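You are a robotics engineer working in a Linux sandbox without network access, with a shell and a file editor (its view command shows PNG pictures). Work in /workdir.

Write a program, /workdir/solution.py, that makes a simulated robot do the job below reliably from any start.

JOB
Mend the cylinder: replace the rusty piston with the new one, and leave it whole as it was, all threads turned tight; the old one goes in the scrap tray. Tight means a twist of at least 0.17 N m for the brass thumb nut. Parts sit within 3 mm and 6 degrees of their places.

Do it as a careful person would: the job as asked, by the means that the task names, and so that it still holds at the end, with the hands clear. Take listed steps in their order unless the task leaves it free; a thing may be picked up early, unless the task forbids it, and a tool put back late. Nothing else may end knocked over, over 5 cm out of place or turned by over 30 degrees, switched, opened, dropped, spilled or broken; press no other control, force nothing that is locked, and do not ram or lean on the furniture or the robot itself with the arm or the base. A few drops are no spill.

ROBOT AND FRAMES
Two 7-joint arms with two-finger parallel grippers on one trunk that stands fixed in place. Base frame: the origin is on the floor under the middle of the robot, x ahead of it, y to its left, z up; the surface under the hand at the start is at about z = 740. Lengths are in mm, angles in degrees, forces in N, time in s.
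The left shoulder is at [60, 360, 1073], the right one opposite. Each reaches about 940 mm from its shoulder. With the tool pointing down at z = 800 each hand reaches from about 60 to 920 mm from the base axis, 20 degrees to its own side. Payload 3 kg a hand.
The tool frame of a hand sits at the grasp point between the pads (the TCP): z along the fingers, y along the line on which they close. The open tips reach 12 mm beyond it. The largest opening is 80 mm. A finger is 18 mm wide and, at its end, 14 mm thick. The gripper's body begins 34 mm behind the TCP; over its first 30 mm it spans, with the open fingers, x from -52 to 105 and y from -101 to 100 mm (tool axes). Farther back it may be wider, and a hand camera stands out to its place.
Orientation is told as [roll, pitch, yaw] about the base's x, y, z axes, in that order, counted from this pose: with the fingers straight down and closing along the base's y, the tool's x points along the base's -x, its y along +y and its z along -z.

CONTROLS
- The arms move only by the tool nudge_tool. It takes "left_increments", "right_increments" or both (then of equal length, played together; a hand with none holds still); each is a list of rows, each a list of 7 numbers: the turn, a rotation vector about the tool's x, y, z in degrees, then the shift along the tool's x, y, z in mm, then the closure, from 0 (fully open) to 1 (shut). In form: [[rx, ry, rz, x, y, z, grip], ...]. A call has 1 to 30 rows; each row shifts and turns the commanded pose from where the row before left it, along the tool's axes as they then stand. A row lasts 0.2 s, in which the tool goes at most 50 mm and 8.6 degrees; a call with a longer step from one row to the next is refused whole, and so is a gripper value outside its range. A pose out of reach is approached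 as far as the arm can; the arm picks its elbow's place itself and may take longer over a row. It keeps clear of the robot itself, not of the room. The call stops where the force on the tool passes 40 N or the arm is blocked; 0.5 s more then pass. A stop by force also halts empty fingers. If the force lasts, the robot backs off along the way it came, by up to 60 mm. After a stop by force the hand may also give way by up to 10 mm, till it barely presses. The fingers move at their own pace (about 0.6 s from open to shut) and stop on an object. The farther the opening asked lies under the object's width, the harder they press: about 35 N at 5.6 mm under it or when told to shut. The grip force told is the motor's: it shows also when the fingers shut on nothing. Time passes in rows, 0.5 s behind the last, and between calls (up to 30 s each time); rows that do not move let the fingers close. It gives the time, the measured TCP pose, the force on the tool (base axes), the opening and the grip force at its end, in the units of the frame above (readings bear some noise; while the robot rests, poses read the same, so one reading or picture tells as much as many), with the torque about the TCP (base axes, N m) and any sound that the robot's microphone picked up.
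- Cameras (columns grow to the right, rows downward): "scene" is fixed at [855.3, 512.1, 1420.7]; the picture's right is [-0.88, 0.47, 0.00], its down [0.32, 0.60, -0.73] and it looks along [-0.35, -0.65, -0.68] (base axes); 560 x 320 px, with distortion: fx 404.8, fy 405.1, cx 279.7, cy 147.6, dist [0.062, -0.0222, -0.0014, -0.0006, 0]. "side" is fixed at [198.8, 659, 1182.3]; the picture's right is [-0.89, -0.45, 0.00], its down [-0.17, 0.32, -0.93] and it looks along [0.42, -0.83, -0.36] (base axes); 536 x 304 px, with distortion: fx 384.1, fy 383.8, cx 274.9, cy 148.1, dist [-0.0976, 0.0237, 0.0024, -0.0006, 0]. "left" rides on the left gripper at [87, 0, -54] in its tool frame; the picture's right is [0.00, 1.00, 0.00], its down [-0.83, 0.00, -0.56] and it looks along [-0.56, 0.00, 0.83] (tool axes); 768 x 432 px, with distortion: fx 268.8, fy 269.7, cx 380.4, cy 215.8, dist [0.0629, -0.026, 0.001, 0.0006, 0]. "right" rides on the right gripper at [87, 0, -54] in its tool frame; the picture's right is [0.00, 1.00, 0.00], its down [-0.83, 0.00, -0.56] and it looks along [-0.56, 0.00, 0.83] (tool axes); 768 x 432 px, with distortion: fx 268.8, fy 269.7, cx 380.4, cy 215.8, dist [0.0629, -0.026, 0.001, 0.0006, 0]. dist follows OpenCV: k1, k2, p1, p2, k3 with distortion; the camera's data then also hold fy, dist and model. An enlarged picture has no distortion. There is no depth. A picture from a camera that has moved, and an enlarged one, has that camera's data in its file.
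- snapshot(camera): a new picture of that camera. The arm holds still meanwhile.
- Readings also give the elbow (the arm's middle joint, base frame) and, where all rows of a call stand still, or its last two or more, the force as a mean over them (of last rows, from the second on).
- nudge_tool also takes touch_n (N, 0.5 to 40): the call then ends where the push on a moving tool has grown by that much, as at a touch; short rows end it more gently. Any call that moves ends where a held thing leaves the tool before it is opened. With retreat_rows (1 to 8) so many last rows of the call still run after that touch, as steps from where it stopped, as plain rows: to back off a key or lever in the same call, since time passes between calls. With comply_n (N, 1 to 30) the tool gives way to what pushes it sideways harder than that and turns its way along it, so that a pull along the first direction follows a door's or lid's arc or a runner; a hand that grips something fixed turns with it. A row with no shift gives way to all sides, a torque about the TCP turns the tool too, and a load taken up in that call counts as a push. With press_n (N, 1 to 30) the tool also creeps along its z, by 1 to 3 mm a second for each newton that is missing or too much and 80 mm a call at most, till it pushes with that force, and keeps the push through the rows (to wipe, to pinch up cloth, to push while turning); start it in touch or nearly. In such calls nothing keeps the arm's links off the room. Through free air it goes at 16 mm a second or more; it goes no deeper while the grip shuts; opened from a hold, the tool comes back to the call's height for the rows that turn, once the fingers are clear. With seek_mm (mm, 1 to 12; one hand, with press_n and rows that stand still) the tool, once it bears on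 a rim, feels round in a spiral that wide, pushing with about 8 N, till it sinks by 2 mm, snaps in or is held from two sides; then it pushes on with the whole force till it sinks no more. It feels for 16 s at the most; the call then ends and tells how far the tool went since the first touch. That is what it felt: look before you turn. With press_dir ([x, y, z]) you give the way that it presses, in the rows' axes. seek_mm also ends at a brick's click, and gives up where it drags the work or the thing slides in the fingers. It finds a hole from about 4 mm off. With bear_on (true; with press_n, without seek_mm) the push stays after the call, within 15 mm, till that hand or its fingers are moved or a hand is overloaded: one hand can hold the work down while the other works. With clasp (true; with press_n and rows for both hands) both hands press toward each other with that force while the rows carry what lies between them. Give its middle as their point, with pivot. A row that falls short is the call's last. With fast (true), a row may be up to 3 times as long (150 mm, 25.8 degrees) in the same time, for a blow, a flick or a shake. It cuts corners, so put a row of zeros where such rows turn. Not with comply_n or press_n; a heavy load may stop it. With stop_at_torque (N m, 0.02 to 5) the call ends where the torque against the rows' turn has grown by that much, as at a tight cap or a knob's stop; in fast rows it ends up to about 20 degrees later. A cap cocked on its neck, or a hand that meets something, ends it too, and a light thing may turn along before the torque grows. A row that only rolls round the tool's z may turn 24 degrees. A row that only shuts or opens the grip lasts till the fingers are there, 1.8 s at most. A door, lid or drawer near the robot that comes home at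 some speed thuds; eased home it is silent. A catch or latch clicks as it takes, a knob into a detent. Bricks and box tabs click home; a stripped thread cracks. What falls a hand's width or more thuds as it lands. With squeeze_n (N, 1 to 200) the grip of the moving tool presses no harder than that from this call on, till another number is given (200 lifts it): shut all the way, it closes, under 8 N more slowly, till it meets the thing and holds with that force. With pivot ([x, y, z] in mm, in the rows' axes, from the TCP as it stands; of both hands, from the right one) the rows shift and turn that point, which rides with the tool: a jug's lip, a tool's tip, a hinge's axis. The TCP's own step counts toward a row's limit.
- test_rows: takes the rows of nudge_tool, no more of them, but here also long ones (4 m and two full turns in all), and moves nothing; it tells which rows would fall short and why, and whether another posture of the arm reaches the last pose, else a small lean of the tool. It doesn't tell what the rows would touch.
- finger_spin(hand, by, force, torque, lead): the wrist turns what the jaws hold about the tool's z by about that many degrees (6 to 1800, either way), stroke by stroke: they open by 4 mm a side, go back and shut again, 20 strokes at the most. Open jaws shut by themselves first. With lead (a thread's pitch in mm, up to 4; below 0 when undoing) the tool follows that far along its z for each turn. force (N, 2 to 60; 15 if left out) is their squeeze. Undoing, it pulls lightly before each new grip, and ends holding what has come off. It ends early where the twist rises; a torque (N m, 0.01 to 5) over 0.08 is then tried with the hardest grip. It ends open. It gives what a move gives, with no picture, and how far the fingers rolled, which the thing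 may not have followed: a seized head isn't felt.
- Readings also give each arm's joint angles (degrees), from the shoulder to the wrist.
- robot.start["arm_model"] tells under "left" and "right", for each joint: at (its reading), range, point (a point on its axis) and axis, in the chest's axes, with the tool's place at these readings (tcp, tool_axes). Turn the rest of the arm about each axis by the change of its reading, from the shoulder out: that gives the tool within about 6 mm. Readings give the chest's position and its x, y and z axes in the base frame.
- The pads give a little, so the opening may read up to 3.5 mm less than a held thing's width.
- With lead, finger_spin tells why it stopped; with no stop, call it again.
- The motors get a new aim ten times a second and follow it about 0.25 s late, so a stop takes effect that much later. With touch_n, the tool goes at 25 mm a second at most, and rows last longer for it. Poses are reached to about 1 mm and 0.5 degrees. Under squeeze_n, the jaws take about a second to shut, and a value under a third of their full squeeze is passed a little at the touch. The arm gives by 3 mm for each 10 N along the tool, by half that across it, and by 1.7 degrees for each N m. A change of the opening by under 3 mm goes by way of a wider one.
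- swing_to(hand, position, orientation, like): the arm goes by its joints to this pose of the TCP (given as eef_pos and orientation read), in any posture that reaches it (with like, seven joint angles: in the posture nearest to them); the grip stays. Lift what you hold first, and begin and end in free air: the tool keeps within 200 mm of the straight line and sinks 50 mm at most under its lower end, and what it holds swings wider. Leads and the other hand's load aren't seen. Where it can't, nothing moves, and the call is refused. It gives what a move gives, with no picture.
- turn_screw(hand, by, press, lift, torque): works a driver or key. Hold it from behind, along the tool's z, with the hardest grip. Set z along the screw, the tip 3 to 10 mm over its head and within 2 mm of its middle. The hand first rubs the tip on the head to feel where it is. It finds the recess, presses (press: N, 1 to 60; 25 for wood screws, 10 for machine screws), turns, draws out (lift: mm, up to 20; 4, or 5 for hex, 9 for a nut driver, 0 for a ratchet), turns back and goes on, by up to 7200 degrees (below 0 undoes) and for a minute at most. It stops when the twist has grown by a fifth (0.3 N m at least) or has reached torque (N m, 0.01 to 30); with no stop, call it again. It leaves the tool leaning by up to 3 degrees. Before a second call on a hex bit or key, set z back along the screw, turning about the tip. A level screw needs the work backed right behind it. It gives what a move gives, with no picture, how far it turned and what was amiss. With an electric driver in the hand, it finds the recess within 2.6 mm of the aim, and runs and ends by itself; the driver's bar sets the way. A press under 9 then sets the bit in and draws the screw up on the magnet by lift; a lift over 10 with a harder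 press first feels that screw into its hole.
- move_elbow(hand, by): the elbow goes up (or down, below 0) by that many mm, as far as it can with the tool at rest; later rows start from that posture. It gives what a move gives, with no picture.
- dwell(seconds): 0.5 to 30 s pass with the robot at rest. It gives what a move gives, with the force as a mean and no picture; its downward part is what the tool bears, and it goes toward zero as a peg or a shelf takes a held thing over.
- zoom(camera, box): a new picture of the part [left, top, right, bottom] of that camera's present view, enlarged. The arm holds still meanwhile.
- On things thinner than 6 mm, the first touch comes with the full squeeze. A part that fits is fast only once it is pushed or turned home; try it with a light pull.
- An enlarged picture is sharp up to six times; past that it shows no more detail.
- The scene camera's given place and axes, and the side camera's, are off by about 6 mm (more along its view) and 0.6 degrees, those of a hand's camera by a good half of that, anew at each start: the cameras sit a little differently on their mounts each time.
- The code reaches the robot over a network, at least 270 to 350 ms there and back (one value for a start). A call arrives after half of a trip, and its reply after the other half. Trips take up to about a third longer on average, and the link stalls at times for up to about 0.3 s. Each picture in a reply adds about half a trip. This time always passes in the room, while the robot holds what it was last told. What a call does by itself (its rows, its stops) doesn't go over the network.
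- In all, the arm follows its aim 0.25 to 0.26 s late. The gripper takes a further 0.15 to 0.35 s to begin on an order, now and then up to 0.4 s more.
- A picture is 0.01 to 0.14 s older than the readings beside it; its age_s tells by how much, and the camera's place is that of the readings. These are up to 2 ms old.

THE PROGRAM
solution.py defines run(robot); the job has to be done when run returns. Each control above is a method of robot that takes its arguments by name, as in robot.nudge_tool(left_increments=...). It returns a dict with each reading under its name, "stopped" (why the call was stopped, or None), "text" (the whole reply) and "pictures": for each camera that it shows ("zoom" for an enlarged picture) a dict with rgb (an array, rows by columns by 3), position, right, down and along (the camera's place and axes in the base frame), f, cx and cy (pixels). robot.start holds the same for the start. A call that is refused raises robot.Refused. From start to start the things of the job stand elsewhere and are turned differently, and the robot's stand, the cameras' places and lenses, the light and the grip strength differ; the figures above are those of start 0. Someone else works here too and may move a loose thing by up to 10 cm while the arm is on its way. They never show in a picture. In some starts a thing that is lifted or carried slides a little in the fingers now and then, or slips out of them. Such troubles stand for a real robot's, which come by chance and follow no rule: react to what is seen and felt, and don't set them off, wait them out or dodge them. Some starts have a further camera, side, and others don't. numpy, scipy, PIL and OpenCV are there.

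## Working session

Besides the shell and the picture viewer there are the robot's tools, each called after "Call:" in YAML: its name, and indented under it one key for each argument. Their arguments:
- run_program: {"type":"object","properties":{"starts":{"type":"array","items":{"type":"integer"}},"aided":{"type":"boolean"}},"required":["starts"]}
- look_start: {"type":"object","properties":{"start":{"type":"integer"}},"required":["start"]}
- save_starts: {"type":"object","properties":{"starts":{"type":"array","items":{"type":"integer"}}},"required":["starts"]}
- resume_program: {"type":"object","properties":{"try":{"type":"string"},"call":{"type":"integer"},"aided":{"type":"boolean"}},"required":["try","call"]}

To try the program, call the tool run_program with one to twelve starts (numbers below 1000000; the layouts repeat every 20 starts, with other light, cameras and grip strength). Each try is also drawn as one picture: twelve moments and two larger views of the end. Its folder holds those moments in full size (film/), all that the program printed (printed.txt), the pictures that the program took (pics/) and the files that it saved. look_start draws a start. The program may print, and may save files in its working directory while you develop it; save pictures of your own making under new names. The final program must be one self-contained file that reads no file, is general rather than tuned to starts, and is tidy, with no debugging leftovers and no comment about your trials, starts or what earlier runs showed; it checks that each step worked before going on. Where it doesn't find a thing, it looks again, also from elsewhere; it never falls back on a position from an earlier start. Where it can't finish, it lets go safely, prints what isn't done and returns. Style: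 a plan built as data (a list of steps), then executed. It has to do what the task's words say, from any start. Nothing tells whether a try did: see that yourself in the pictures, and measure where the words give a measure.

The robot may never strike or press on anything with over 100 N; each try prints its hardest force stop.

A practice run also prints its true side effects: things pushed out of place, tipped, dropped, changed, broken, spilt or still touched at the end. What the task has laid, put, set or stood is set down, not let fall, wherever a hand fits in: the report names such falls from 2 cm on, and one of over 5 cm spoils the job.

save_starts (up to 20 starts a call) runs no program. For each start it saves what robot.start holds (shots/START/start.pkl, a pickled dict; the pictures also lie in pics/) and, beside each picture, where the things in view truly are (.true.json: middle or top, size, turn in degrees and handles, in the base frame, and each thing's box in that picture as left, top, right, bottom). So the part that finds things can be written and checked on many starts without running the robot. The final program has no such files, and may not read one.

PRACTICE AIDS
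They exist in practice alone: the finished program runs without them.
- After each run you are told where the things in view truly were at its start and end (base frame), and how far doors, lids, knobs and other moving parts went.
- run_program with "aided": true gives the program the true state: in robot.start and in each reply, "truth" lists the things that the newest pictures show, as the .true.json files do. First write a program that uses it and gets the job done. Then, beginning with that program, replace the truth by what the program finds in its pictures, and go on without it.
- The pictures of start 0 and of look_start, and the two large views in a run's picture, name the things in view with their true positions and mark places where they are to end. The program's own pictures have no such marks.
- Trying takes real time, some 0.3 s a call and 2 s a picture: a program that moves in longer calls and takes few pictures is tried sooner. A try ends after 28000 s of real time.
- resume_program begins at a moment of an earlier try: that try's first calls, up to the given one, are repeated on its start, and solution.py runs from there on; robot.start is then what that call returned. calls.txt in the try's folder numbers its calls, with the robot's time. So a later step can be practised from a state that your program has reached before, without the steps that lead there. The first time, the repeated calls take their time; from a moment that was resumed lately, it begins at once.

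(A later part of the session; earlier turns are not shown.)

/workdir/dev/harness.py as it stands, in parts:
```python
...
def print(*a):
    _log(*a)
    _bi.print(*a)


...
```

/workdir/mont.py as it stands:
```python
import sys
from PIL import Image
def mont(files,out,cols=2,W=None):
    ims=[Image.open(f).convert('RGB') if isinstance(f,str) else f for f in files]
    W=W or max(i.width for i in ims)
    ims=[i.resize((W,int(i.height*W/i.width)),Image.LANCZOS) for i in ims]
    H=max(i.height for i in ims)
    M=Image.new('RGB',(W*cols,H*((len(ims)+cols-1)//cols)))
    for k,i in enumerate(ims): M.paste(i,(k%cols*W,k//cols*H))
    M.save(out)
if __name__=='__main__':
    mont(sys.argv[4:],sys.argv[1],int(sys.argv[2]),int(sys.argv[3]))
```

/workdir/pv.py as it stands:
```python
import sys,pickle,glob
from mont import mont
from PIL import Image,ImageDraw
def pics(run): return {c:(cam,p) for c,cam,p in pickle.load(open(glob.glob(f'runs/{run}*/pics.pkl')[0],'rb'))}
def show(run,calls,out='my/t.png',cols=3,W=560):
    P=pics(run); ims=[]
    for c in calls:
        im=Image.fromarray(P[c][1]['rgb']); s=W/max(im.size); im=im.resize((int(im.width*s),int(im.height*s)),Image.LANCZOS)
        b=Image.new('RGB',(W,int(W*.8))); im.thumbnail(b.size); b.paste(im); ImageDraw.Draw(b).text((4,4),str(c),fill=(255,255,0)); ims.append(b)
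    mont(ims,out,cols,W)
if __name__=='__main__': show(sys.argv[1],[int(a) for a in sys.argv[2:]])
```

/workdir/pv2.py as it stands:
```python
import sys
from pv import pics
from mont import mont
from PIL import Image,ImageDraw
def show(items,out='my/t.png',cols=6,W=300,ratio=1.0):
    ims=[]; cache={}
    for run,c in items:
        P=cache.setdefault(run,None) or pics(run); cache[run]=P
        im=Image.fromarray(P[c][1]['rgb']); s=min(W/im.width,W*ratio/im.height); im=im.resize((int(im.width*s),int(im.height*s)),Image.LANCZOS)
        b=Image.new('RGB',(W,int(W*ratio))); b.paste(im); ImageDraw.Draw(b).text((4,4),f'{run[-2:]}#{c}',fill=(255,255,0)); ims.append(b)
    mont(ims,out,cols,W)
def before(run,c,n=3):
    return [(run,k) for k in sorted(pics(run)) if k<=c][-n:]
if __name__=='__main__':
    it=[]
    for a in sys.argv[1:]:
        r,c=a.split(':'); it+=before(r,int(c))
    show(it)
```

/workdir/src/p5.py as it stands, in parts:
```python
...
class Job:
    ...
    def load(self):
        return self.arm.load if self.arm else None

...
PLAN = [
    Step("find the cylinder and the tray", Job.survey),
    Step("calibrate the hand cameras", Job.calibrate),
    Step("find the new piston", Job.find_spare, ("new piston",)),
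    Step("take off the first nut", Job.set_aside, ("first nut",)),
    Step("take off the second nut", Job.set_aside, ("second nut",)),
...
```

View /workdir/my/t.png

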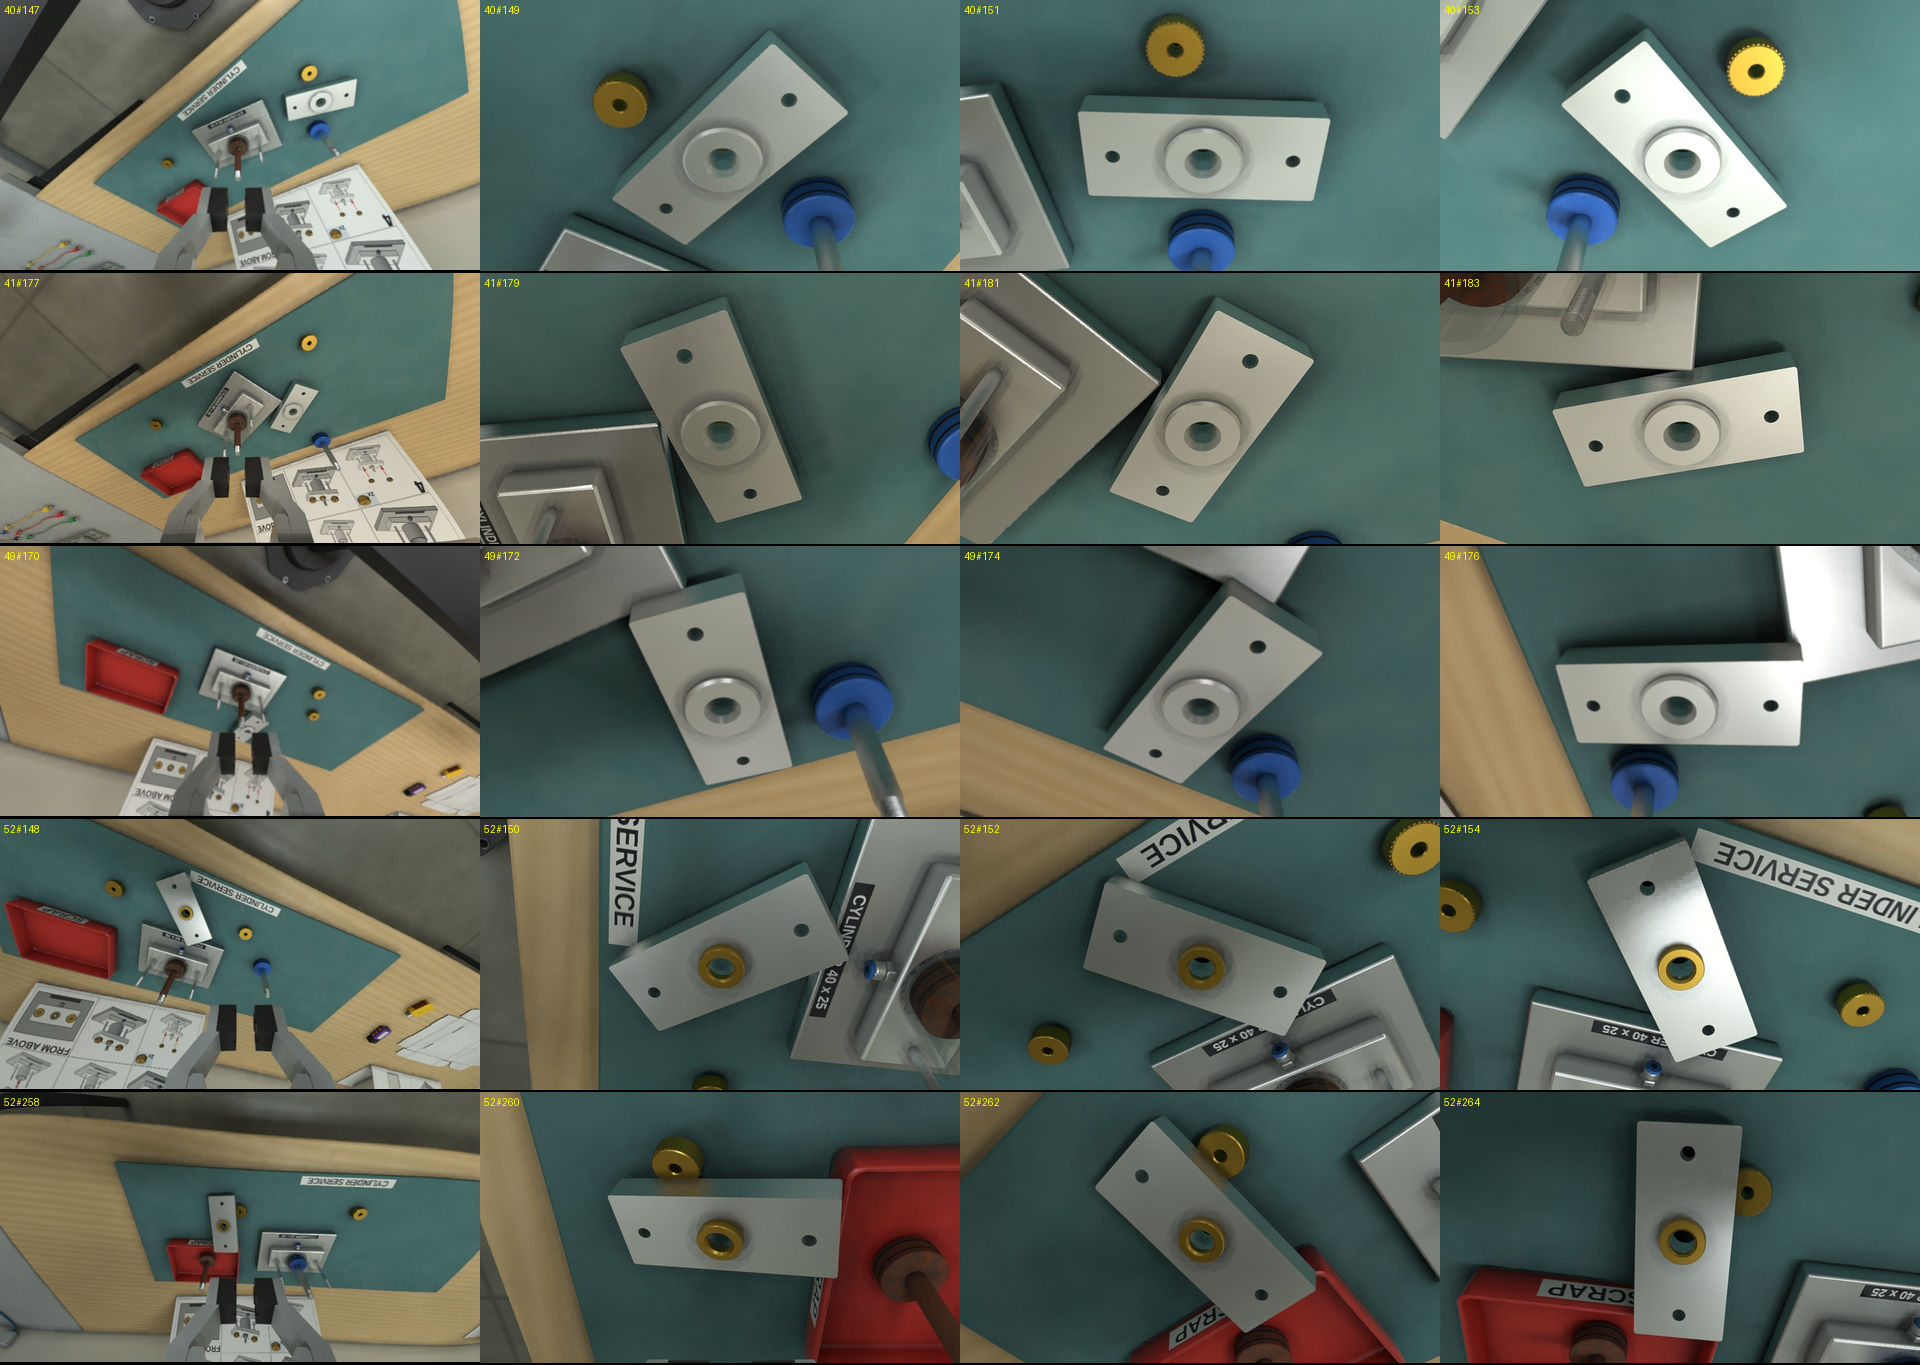

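```bash
cd /workdir
grep -A32 "FOUND #112" runs/014_start42/log.txt | cut -c1-230; echo; grep -A22 "FOUND #80" runs/014_start44/log.txt | cut -c1-330; echo;  grep -A25 "FOUND #721" runs/014_start46/log.txt | cut -c1-330
```

```text
FOUND #112 second nut at [62. 43. 23.] tilt 0 seen 0 off [-0.1 -1.  -1. ]
  #113 t302.6 l n7  p[543.8, 65.1, 1008.3] o[0.1, 0.2, -32.0] F[0.8, 0.8, -0.4] Tz0.05 op9.9 j7 -0.2
  #114 snapshot {'camera': 'left'}
     fit_plate: 80.0 [649.13  -0.61 752.  ] yaw 57.54 tilt 0.0 d [-0.76 -0.18] 0.29 
     take_in: first nut [ 561. -170.  752.]; second nut [647.  74. 766.]; scrap tray [ 715. -235.  752.]; new piston [678. 279. 752.] 
     pick: second nut -> mat: left [643.17  76.17 784.64] tyaw -30.0 lean 35.0 hold (0, 0, 12.0) short 7.5 exact False grip turn [ 0. 35.  0.] (8.7s)
  #115 t313.6 l n1  p[543.8, 64.9, 1008.6] o[0.1, 0.2, -31.7] F[-0.02, -0.1, 0.04] Tz-0.01 op33.0 j7 0.1
  #116 t316.4 l n9  p[643.8, 76.9, 840.4] o[-0.2, -35.4, -29.7] F[0.6, 0.6, 0.6] Tz0.04 op33.0 j7 -10.6
  #117 zoom {'camera': 'left', 'box': [294, 99, 454, 252]}
     fit_outline: brass n1 [649.02  72.93 766.5 ] yaw 0.00 tilt 0.0 miss 0.21 d [ 2.13 -1.09  0.  ] 
  #118 t320.4 l n12 {'touch_n': 6.0} p[645.3, 73.7, 784.8] o[0.4, -34.7, -30.5] F[-0.3, 0.5, 1.0] Tz-0.02 op33.0 j7 -11.2
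  #119 t321.5 l n1 {'touch_n': 6.0} p[644.8, 75.0, 785.0] o[-0.2, -35.2, -29.6] F[-0.1, 0.4, 0.0] Tz0.02 op33.0 j7 -10.9
  #120 t322.9 l n1 {'squeeze_n': 200.0} p[645.0, 75.0, 784.9] o[-0.2, -35.2, -29.6] F[0.03, 0.07, 0.17] Tz0.0 op23.9 j7 -10.9
  #121 t324.4 l n3 {'touch_n': 9.0} p[641.9, 77.0, 792.2] o[-0.2, -35.2, -29.6] F[0.7, -0.1, 0.2] Tz0.01 op23.9 j7 -10.8
  #122 t328.3 l n14  p[535.9, 171.0, 826.3] o[0.3, -35.0, -15.3] F[-0.3, 0.5, -0.4] Tz0.0 op23.9 j7 0.4
     carry: [540. 170. 752.] yaw -15.00 tilt 0.0 
  #123 t331.2 l n11 {'touch_n': 4.0} p[536.4, 171.2, 795.8] o[0.0, -34.3, -14.8] F[0.2, 0.7, -1.1] Tz0.03 op23.9 j7 14.5
  #124 t332.9 l n29 {'touch_n': 3.0} p[537.2, 170.7, 793.5] o[0.0, -34.2, -14.7] F[0.1, -0.8, -0.3] Tz-0.02 op23.9 j7 17.1
Setback while trying to take off the second nut: the second nut did not touch down where it should.
  #125 t335.2 l n7  p[538.1, 169.6, 916.0] o[0.0, -34.1, -14.7] F[0.9, -0.8, -0.7] Tz0.0 op23.9 j7 3.2
  #126 t337.9 l n9  p[541.5, 65.4, 1010.8] o[0.0, -0.1, -31.5] F[0.4, 0.2, 0.1] Tz-0.02 op23.9 j7 -7.6
  #127 snapshot {'camera': 'left'}
     TRUTH brass thumb nut (539.0, 68.0, 1001.0) 35 -10.0
     fit_plate: 80.0 [649.13  -0.42 752.  ] yaw 57.46 tilt 0.0 d [-0.77  0.01] 0.21 
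     take_in: first nut [ 561. -170.  752.]; second nut [536.  69. 993.]; scrap tray [ 715. -235.  752.]; new piston [678. 279. 752.] 
  #128 t341.9 l n11  p[536.6, 151.1, 825.3] o[0.1, -35.1, -15.4] F[0.2, 0.5, -0.2] Tz0.02 op23.9 j7 12.5
     carry: [540. 150. 752.] yaw -15.00 tilt 0.0 
  #129 t344.7 l n10 {'touch_n': 4.0} p[536.0, 151.4, 788.4] o[0.3, -34.7, -15.0] F[0.7, -0.1, -0.5] Tz-0.02 op23.9 j7 17.1
  #130 t346.4 l n24 {'touch_n': 3.0} p[535.9, 151.4, 785.9] o[0.4, -34.5, -15.0] F[0.2, -0.4, -0.4] Tz-0.01 op23.9 j7 20.7
Setback while trying to take off the second nut: the second nut did not touch down where it should.
  #131 t348.8 l n7  p[535.5, 151.0, 916.6] o[0.3, -34.4, -15.0] F[1.8, -0.4, -0.3] Tz-0.01 op23.9 j7 4.9
  #132 t351.5 l n9  p[545.0, 65.2, 1010.6] o[-0.2, -0.1, -31.4] F[-0.3, -0.9, -0.3] Tz0.0 op23.9 j7 -9.3
  #133 snapshot {'camera': 'left'}

FOUND #80 first nut at [-78.  21.  23.] tilt 0 seen 0 off [-0.6  0.2 -1. ]
  #81 t194.8 r n6  p[384.5, -185.5, 1010.8] o[0.1, 0.0, 27.8] F[-0.1, -0.3, -0.4] Tz-0.01 op10.1 j7 30.0
  #82 snapshot {'camera': 'right'}
     fit_plate: 80.0 [ 493.98 -128.36  752.  ] yaw 79.56 tilt 0.0 d [-1.32 -0.67] -0.19 
     take_in: first nut [ 460. -201.  766.]; scrap tray [ 545. -336.  752.]; new piston [624. -88. 752.] 
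     pick: first nut -> mat: right [ 459.47 -204.45  785.  ] tyaw 75.0 lean 30.0 hold (0, 0, 12.0) short 7.5 exact False grip turn [ 0. 30.  0.] (11.0s)
  #83 t207.7 r n1  p[384.7, -185.5, 1010.5] o[0.2, 0.1, 28.1] F[-0.18, -0.17, -0.47] Tz0.0 op32.9 j7 29.7
  #84 t211.3 r n14  p[460.3, -206.5, 842.0] o[-0.3, -30.1, 74.9] F[-0.5, 0.0, -0.1] Tz0.01 op32.9 j7 -17.0
  #85 zoom {'camera': 'right', 'box': [310, 111, 457, 253]}
     fit_outline: brass n1 [ 461.51 -197.38  766.5 ] yaw 0.00 tilt 0.0 miss 0.24 d [1.07 3.45 0.  ] 
  #86 t215.1 r n12 {'touch_n': 6.0} p[460.0, -201.2, 784.3] o[-0.2, -30.1, 75.2] F[-0.8, 0.3, 1.2] Tz0.02 op32.9 j7 -7.0
  #87 t216.5 r n1 {'squeeze_n': 200.0} p[459.9, -201.3, 784.2] o[-0.1, -30.1, 75.2] F[-0.54, -1.3, 3.13] Tz0.01 op23.9 j7 -7.4
  #88 t217.9 r n3 {'touch_n': 9.0} p[458.9, -204.7, 791.9] o[-0.1, -29.9, 75.2] F[-0.1, -0.6, -0.3] Tz0.0 op23.9 j7 -9.4
  #89 t224.9 r n17  p[417.4, -289.9, 864.7] o[0.2, -29.6, 14.9] F[-0.4, 0.1, -0.5] Tz0.03 op23.9 j7 -39.0
Setback while trying to take off the first nut: the right arm did not get where it was going.
  #90 t226.4 r n3  p[416.1, -291.0, 916.2] o[0.2, -29.5, 14.9] F[0.3, 0.1, -1.2] Tz0.02 op23.9 j7 -63.9
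  #91 t228.9 r n8  p[399.5, -235.7, 965.6] o[0.1, -14.3, 21.6] F[1.2, 0.1, -0.4] Tz-0.02 op23.9 j7 -163.8
Setback while trying to take off the first nut: the right arm did not get where it was going.
  #92 t230.0 r n3  p[398.5, -235.5, 965.2] o[0.0, -14.3, 21.6] F[0.6, 0.4, -0.6] Tz0.02 op23.9 j7 -163.4
Setback while trying to take off the first nut: the right arm did not get where it was going.
  #93 t231.9 r n7  p[397.4, -264.4, 925.3] o[-0.1, -27.7, 16.2] F[0.3, 0.3, -0.1] Tz-0.02 op23.9 j7 -90.4
While stopping: the right arm did not get where it was going
  #94 t234.3 r n11  p[390.3, -297.9, 1022.5] o[0.0, -23.7, 13.7] F[-0.4, -0.2, -0.7] Tz0.03 op23.9 j7 -164.7

FOUND #721 first nut at [-176.   14.    7.] tilt 180 seen 0 off [ 0.  -0.  -2.7]
     pick: first nut -> cylinder: right [500.03  69.95 768.29] tyaw -15.0 lean 0.0 hold (0, 0, 12.0) short 7.5 exact False grip turn [0. 0. 0.] (3.0s)
  #722 t1537.9 r n18  p[499.6, 69.8, 824.2] o[0.0, 0.1, -15.2] F[0.9, 0.1, -0.5] Tz-0.05 op33.2 j7 99.3
  #723 zoom {'camera': 'right', 'box': [322, 166, 443, 288]}
     fit_outline: brass n1 [499.72  69.73 748.79] yaw 0.00 tilt 0.0 miss 0.07 d [-0.31 -0.22  0.  ] 
  #724 t1541.8 r n12 {'touch_n': 6.0} p[500.0, 70.1, 767.7] o[0.0, 0.1, -15.2] F[0.2, -1.0, 0.6] Tz0.0 op33.2 j7 100.9
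  #725 t1543.3 r n1 {'squeeze_n': 200.0} p[499.9, 70.0, 767.6] o[0.0, 0.0, -14.7] F[0.17, -0.03, -0.05] Tz-0.03 op23.8 j7 100.4
  #726 t1544.8 r n3 {'touch_n': 9.0} p[499.8, 70.0, 776.4] o[0.0, 0.1, -14.7] F[0.1, 0.3, -1.1] Tz-0.01 op23.8 j7 100.4
  #727 t1548.6 r n16  p[583.5, 68.0, 917.4] o[0.1, -0.2, 21.6] F[-1.0, 0.7, 0.0] Tz0.0 op24.0 j7 53.8
Setback while trying to fit first nut again 1: the right arm did not get where it was going.
  #728 t1550.0 r n9  p[586.8, 66.9, 918.6] o[0.1, -0.3, 25.3] F[0.8, 0.4, -0.9] Tz0.02 op24.0 j7 49.8
While stopping: the right arm did not get where it was going
  #729 t1551.3 r n22  p[587.9, 64.6, 968.4] o[0.1, -0.4, 24.6] F[-0.2, 0.4, -0.4] Tz-0.01 op24.0 j7 48.3
While stopping: the right arm did not get where it was going
Not done from fit first nut again 1
```

```bash
cd /workdir && tail -5 runs/014_start46/calls.txt | cut -c1-600; python3 -c "
import pickle
d=pickle.load(open('shots/0/start.pkl','rb'))
import pprint; pprint.pprint(d['arm_model'],width=200,compact=True)
print(d['text'])
"; grep -n " l n" runs/014_start46/log.txt | tail -4 | cut -c1-200; sed -n '/#700/,/#722/p' runs/014_start46/log.txt | cut -c1-200
```

```text
725 1543.3 s nudge_tool
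726 1544.8 s nudge_tool
727 1548.6 s nudge_tool
728 1550.0 s nudge_tool
729 1551.3 s nudge_tool
{'left': {'at': [15.13, -13.22, 7.21, 140.04, 2.05, 53.11, 20.91],
          'axis': [[0.0, 0.0, -1.0], [0.2611, 0.9653, 0.0], [0.2207, -0.0597, -0.9735], [0.377, 0.9258, 0.0287], [-0.7469, 0.2855, 0.6005], [0.3572, 0.934, 0.0001], [0.0002, -0.0002, 1.0]],
          'point': [[60.0, 360.0, 0.0], [60.0, 360.0, 0.0], [-9.8, 378.9, 307.6], [64.5, 348.1, 326.3], [396.5, 218.0, 161.7], [396.5, 218.0, 161.7], [478.6, 186.6, 54.7]],
          'range': [[-164.0, 164.0], [-99.0, 99.0], [-164.0, 164.0], [6.0, 174.0], [-164.0, 164.0], [-33.0, 179.0], [-209.0, 119.0]],
          'slides': [False, False, False, False, False, False, False],
          'tcp': [478.6, 186.6, -45.3],
          'tool_axes': [[-1.0, 0.0002, 0.0002], [0.0002, 1.0, 0.0002], [-0.0002, 0.0002, -1.0]]},
 'right': {'at': [7.74, -11.94, 6.72, 140.11, 1.76, 51.76, 13.2],
           'axis': [[0.0, 0.0, 1.0], [-0.1347, 0.9909, 0.0], [-0.2051, -0.0279, 0.9784], [-0.2473, 0.9686, -0.0242], [0.7646, 0.1798, -0.6189], [-0.2289, 0.9735, 0.0], [0.0001, 0.0, -1.0]],
           'point': [[60.0, -360.0, 0.0], [60.0, -360.0, 0.0], [-4.8, -368.8, 309.2], [73.3, -348.4, 326.1], [416.0, -265.3, 153.2], [416.0, -265.3, 153.2], [501.7, -245.1, 46.2]],
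           'range': [[-164.0, 164.0], [-99.0, 99.0], [-164.0, 164.0], [6.0, 174.0], [-164.0, 164.0], [-33.0, 179.0], [-209.0, 119.0]],
           'slides': [False, False, False, False, False, False, False],
           'tcp': [501.7, -245.1, -53.8],
           'tool_axes': [[-1.0, -0.0005, -0.0001], [-0.0005, 1.0, 0.0], [0.0001, 0.0, -1.0]]}}
time: 0.0
left_eef_pos: [478.5, 186.7, 1027.7]
left_orientation: [0.0, 0.0, 0.0]
left_ft_force: [-0.4, -0.5, -0.3]
left_wrist_torque: [0.0, 0.01, -0.04]
left_opening: 79.9
left_grip_force: 0.1
left_joint angles: [15.1, -13.2, 7.2, 140.0, 2.0, 53.1, 20.9]
left_elbow: [61.1, 347.0, 1399.8]
right_eef_pos: [501.8, -244.7, 1019.3]
right_orientation: [0.0, 0.0, 0.0]
right_ft_force: [0.9, 0.2, 0.0]
right_wrist_torque: [-0.02, 0.0, 0.01]
right_opening: 79.9
right_grip_force: 0.1
right_joint angles: [7.7, -11.9, 6.7, 140.1, 1.8, 51.8, 13.2]
right_elbow: [72.4, -344.1, 1399.6]
chest position: [-0.1, 0.0, 1073.0]
chest axes: [[1.0, 0.0004, 0.0], [-0.0004, 1.0, 0.0], [0.0, 0.0, 1.0]]
1001:  #575 t1238.3 l n12  p[474.4, 121.3, 910.6] o[0.0, -0.1, -84.9] F[0.2, -0.3, 0.7] Tz-0.02 op10.0 j7 -94.7
1003:  #577 t1241.2 l n7  p[436.4, 99.2, 909.4] o[-0.1, 0.0, -34.5] F[0.8, -0.1, 0.2] Tz0.01 op10.0 j7 -43.6
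1005:  #579 t1244.0 l n7  p[429.0, 54.1, 910.3] o[0.0, -0.2, 15.6] F[0.3, 0.2, 0.2] Tz-0.07 op10.0 j7 9.8
1012:  #581 t1251.0 l n17  p[352.3, 479.9, 1098.9] o[0.0, 0.1, -0.4] F[0.4, 0.3, 0.3] Tz0.0 op10.0 j7 -46.7
  #700 zoom {'camera': 'right', 'box': [320, 167, 442, 290]}
     fit_outline: brass n1 [419.74 109.71 749.15] yaw 0.00 tilt 0.0 miss 0.07 d [-0.34 -0.48  0.  ] 
  #701 t1492.4 r n11 {'touch_n': 6.0} p[420.1, 110.1, 768.4] o[0.1, 0.0, 29.9] F[-0.1, 0.1, 1.3] Tz-0.03 op33.4 j7 -7.1
  #702 t1493.9 r n1 {'squeeze_n': 200.0} p[420.0, 110.1, 768.5] o[0.1, 0.0, 29.9] F[0.07, -0.15, 0.14] Tz0.0 op23.6 j7 -7.1
  #703 t1495.4 r n3 {'touch_n': 9.0} p[420.0, 110.1, 777.5] o[0.1, 0.0, 29.9] F[0.7, -0.8, 0.3] Tz-0.02 op23.6 j7 -7.2
  #704 t1499.3 r n12  p[501.2, 70.6, 826.4] o[0.1, 0.0, 29.8] F[0.4, -0.8, -0.2] Tz0.0 op23.6 j7 -12.2
     carry: [500.  70. 752.] yaw 30.00 tilt 0.0 
  #705 t1502.4 r n11 {'touch_n': 4.0} p[500.1, 70.3, 787.2] o[0.0, 0.1, 30.4] F[0.2, 0.0, -0.3] Tz0.04 op23.1 j7 -14.1
  #706 t1506.0 r n23 {'touch_n': 3.0} p[499.8, 69.7, 769.8] o[0.0, 0.1, 30.4] F[-0.1, 0.3, -0.3] Tz0.0 op23.1 j7 -14.7 STOP stopped in row 13 (right hand): TOUCH
  #707 t1507.5 r n1  p[500.1, 69.7, 769.9] o[-0.3, -0.1, 29.9] F[-0.18, -0.03, 0.06] Tz0.05 op33.2 j7 -14.1
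  #708 t1508.9 r n3  p[499.2, 69.0, 825.2] o[-0.2, -0.1, 30.0] F[-0.4, 0.5, -0.4] Tz0.02 op33.2 j7 -11.3
Setback while trying to fit first nut again 1: no hand can bring the first nut to the cylinder.
  #709 t1510.8 r n5  p[499.8, 70.0, 909.1] o[-0.3, -0.1, 30.0] F[0.2, 0.9, -0.4] Tz-0.01 op33.2 j7 -6.8
  #710 t1512.7 r n4  p[462.9, 142.8, 1010.4] o[-0.1, -0.3, 51.4] F[-1.5, 0.4, -0.1] Tz0.04 op33.2 j7 -14.9
  #711 snapshot {'camera': 'right'}
     TRUTH brass thumb nut (500.0, 70.0, 759.0) 180 -75.0
     fit_plate: 80.0 [541.75 242.19 752.  ] yaw 82.11 tilt 0.0 d [0.27 0.28] 1.19 
     take_in: first nut [499.  69. 750.]?; second nut [399. 349. 749.] 
  #712 t1515.8 r n6  p[373.8, 59.6, 1011.1] o[-0.2, 0.2, 4.4] F[0.0, 0.3, 0.2] Tz-0.02 op33.2 j7 48.4
  #713 snapshot {'camera': 'right'}
     candidates: first nut  
  #714 t1519.7 r n11  p[488.1, -55.6, 1010.0] o[0.3, -0.1, 84.4] F[0.3, 0.4, 0.2] Tz0.03 op33.2 j7 -31.2
  #715 snapshot {'camera': 'right'}
     candidates: first nut [500.  70. 758.] 
  #716 t1523.8 r n12  p[446.3, 74.5, 909.7] o[0.0, -0.1, -6.0] F[0.2, 0.1, -0.3] Tz-0.03 op33.2 j7 87.9
  #717 zoom {'camera': 'right', 'box': [345, 183, 419, 252]}
  #718 t1526.7 r n7  p[461.7, 32.0, 909.7] o[0.1, -0.1, 44.7] F[-0.2, 0.1, -0.9] Tz-0.02 op33.2 j7 37.1
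  #719 zoom {'camera': 'right', 'box': [344, 183, 417, 252]}
  #720 t1529.5 r n7  p[505.0, 16.4, 909.5] o[-0.1, 0.2, 94.3] F[-0.3, -0.7, -0.6] Tz0.01 op33.2 j7 -15.1
  #721 zoom {'camera': 'right', 'box': [346, 184, 419, 253]}
     fit_outline: brass n3 [500.03  69.95 748.79] yaw 0.00 tilt 0.0 miss 0.10 d [-0.03  0.01  0.05] 
     measure: brass n3 [500.03  69.95 748.79] yaw 0.00 tilt 0.0 axis [0. 0. 1.] 
     settle: first nut fitted False proud 0.0 [500.03  69.95 748.79] yaw 0.00 tilt 0.0 
FOUND #721 first nut at [-176.   14.    7.] tilt 180 seen 0 off [ 0.  -0.  -2.7]
     pick: first nut -> cylinder: right [500.03  69.95 768.29] tyaw -15.0 lean 0.0 hold (0, 0, 12.0) short 7.5 exact False grip turn [0. 0. 0.] (3.0s)
  #722 t1537.9 r n18  p[499.6, 69.8, 824.2] o[0.0, 0.1, -15.2] F[0.9, 0.1, -0.5] Tz-0.05 op33.2 j7 99.3
```

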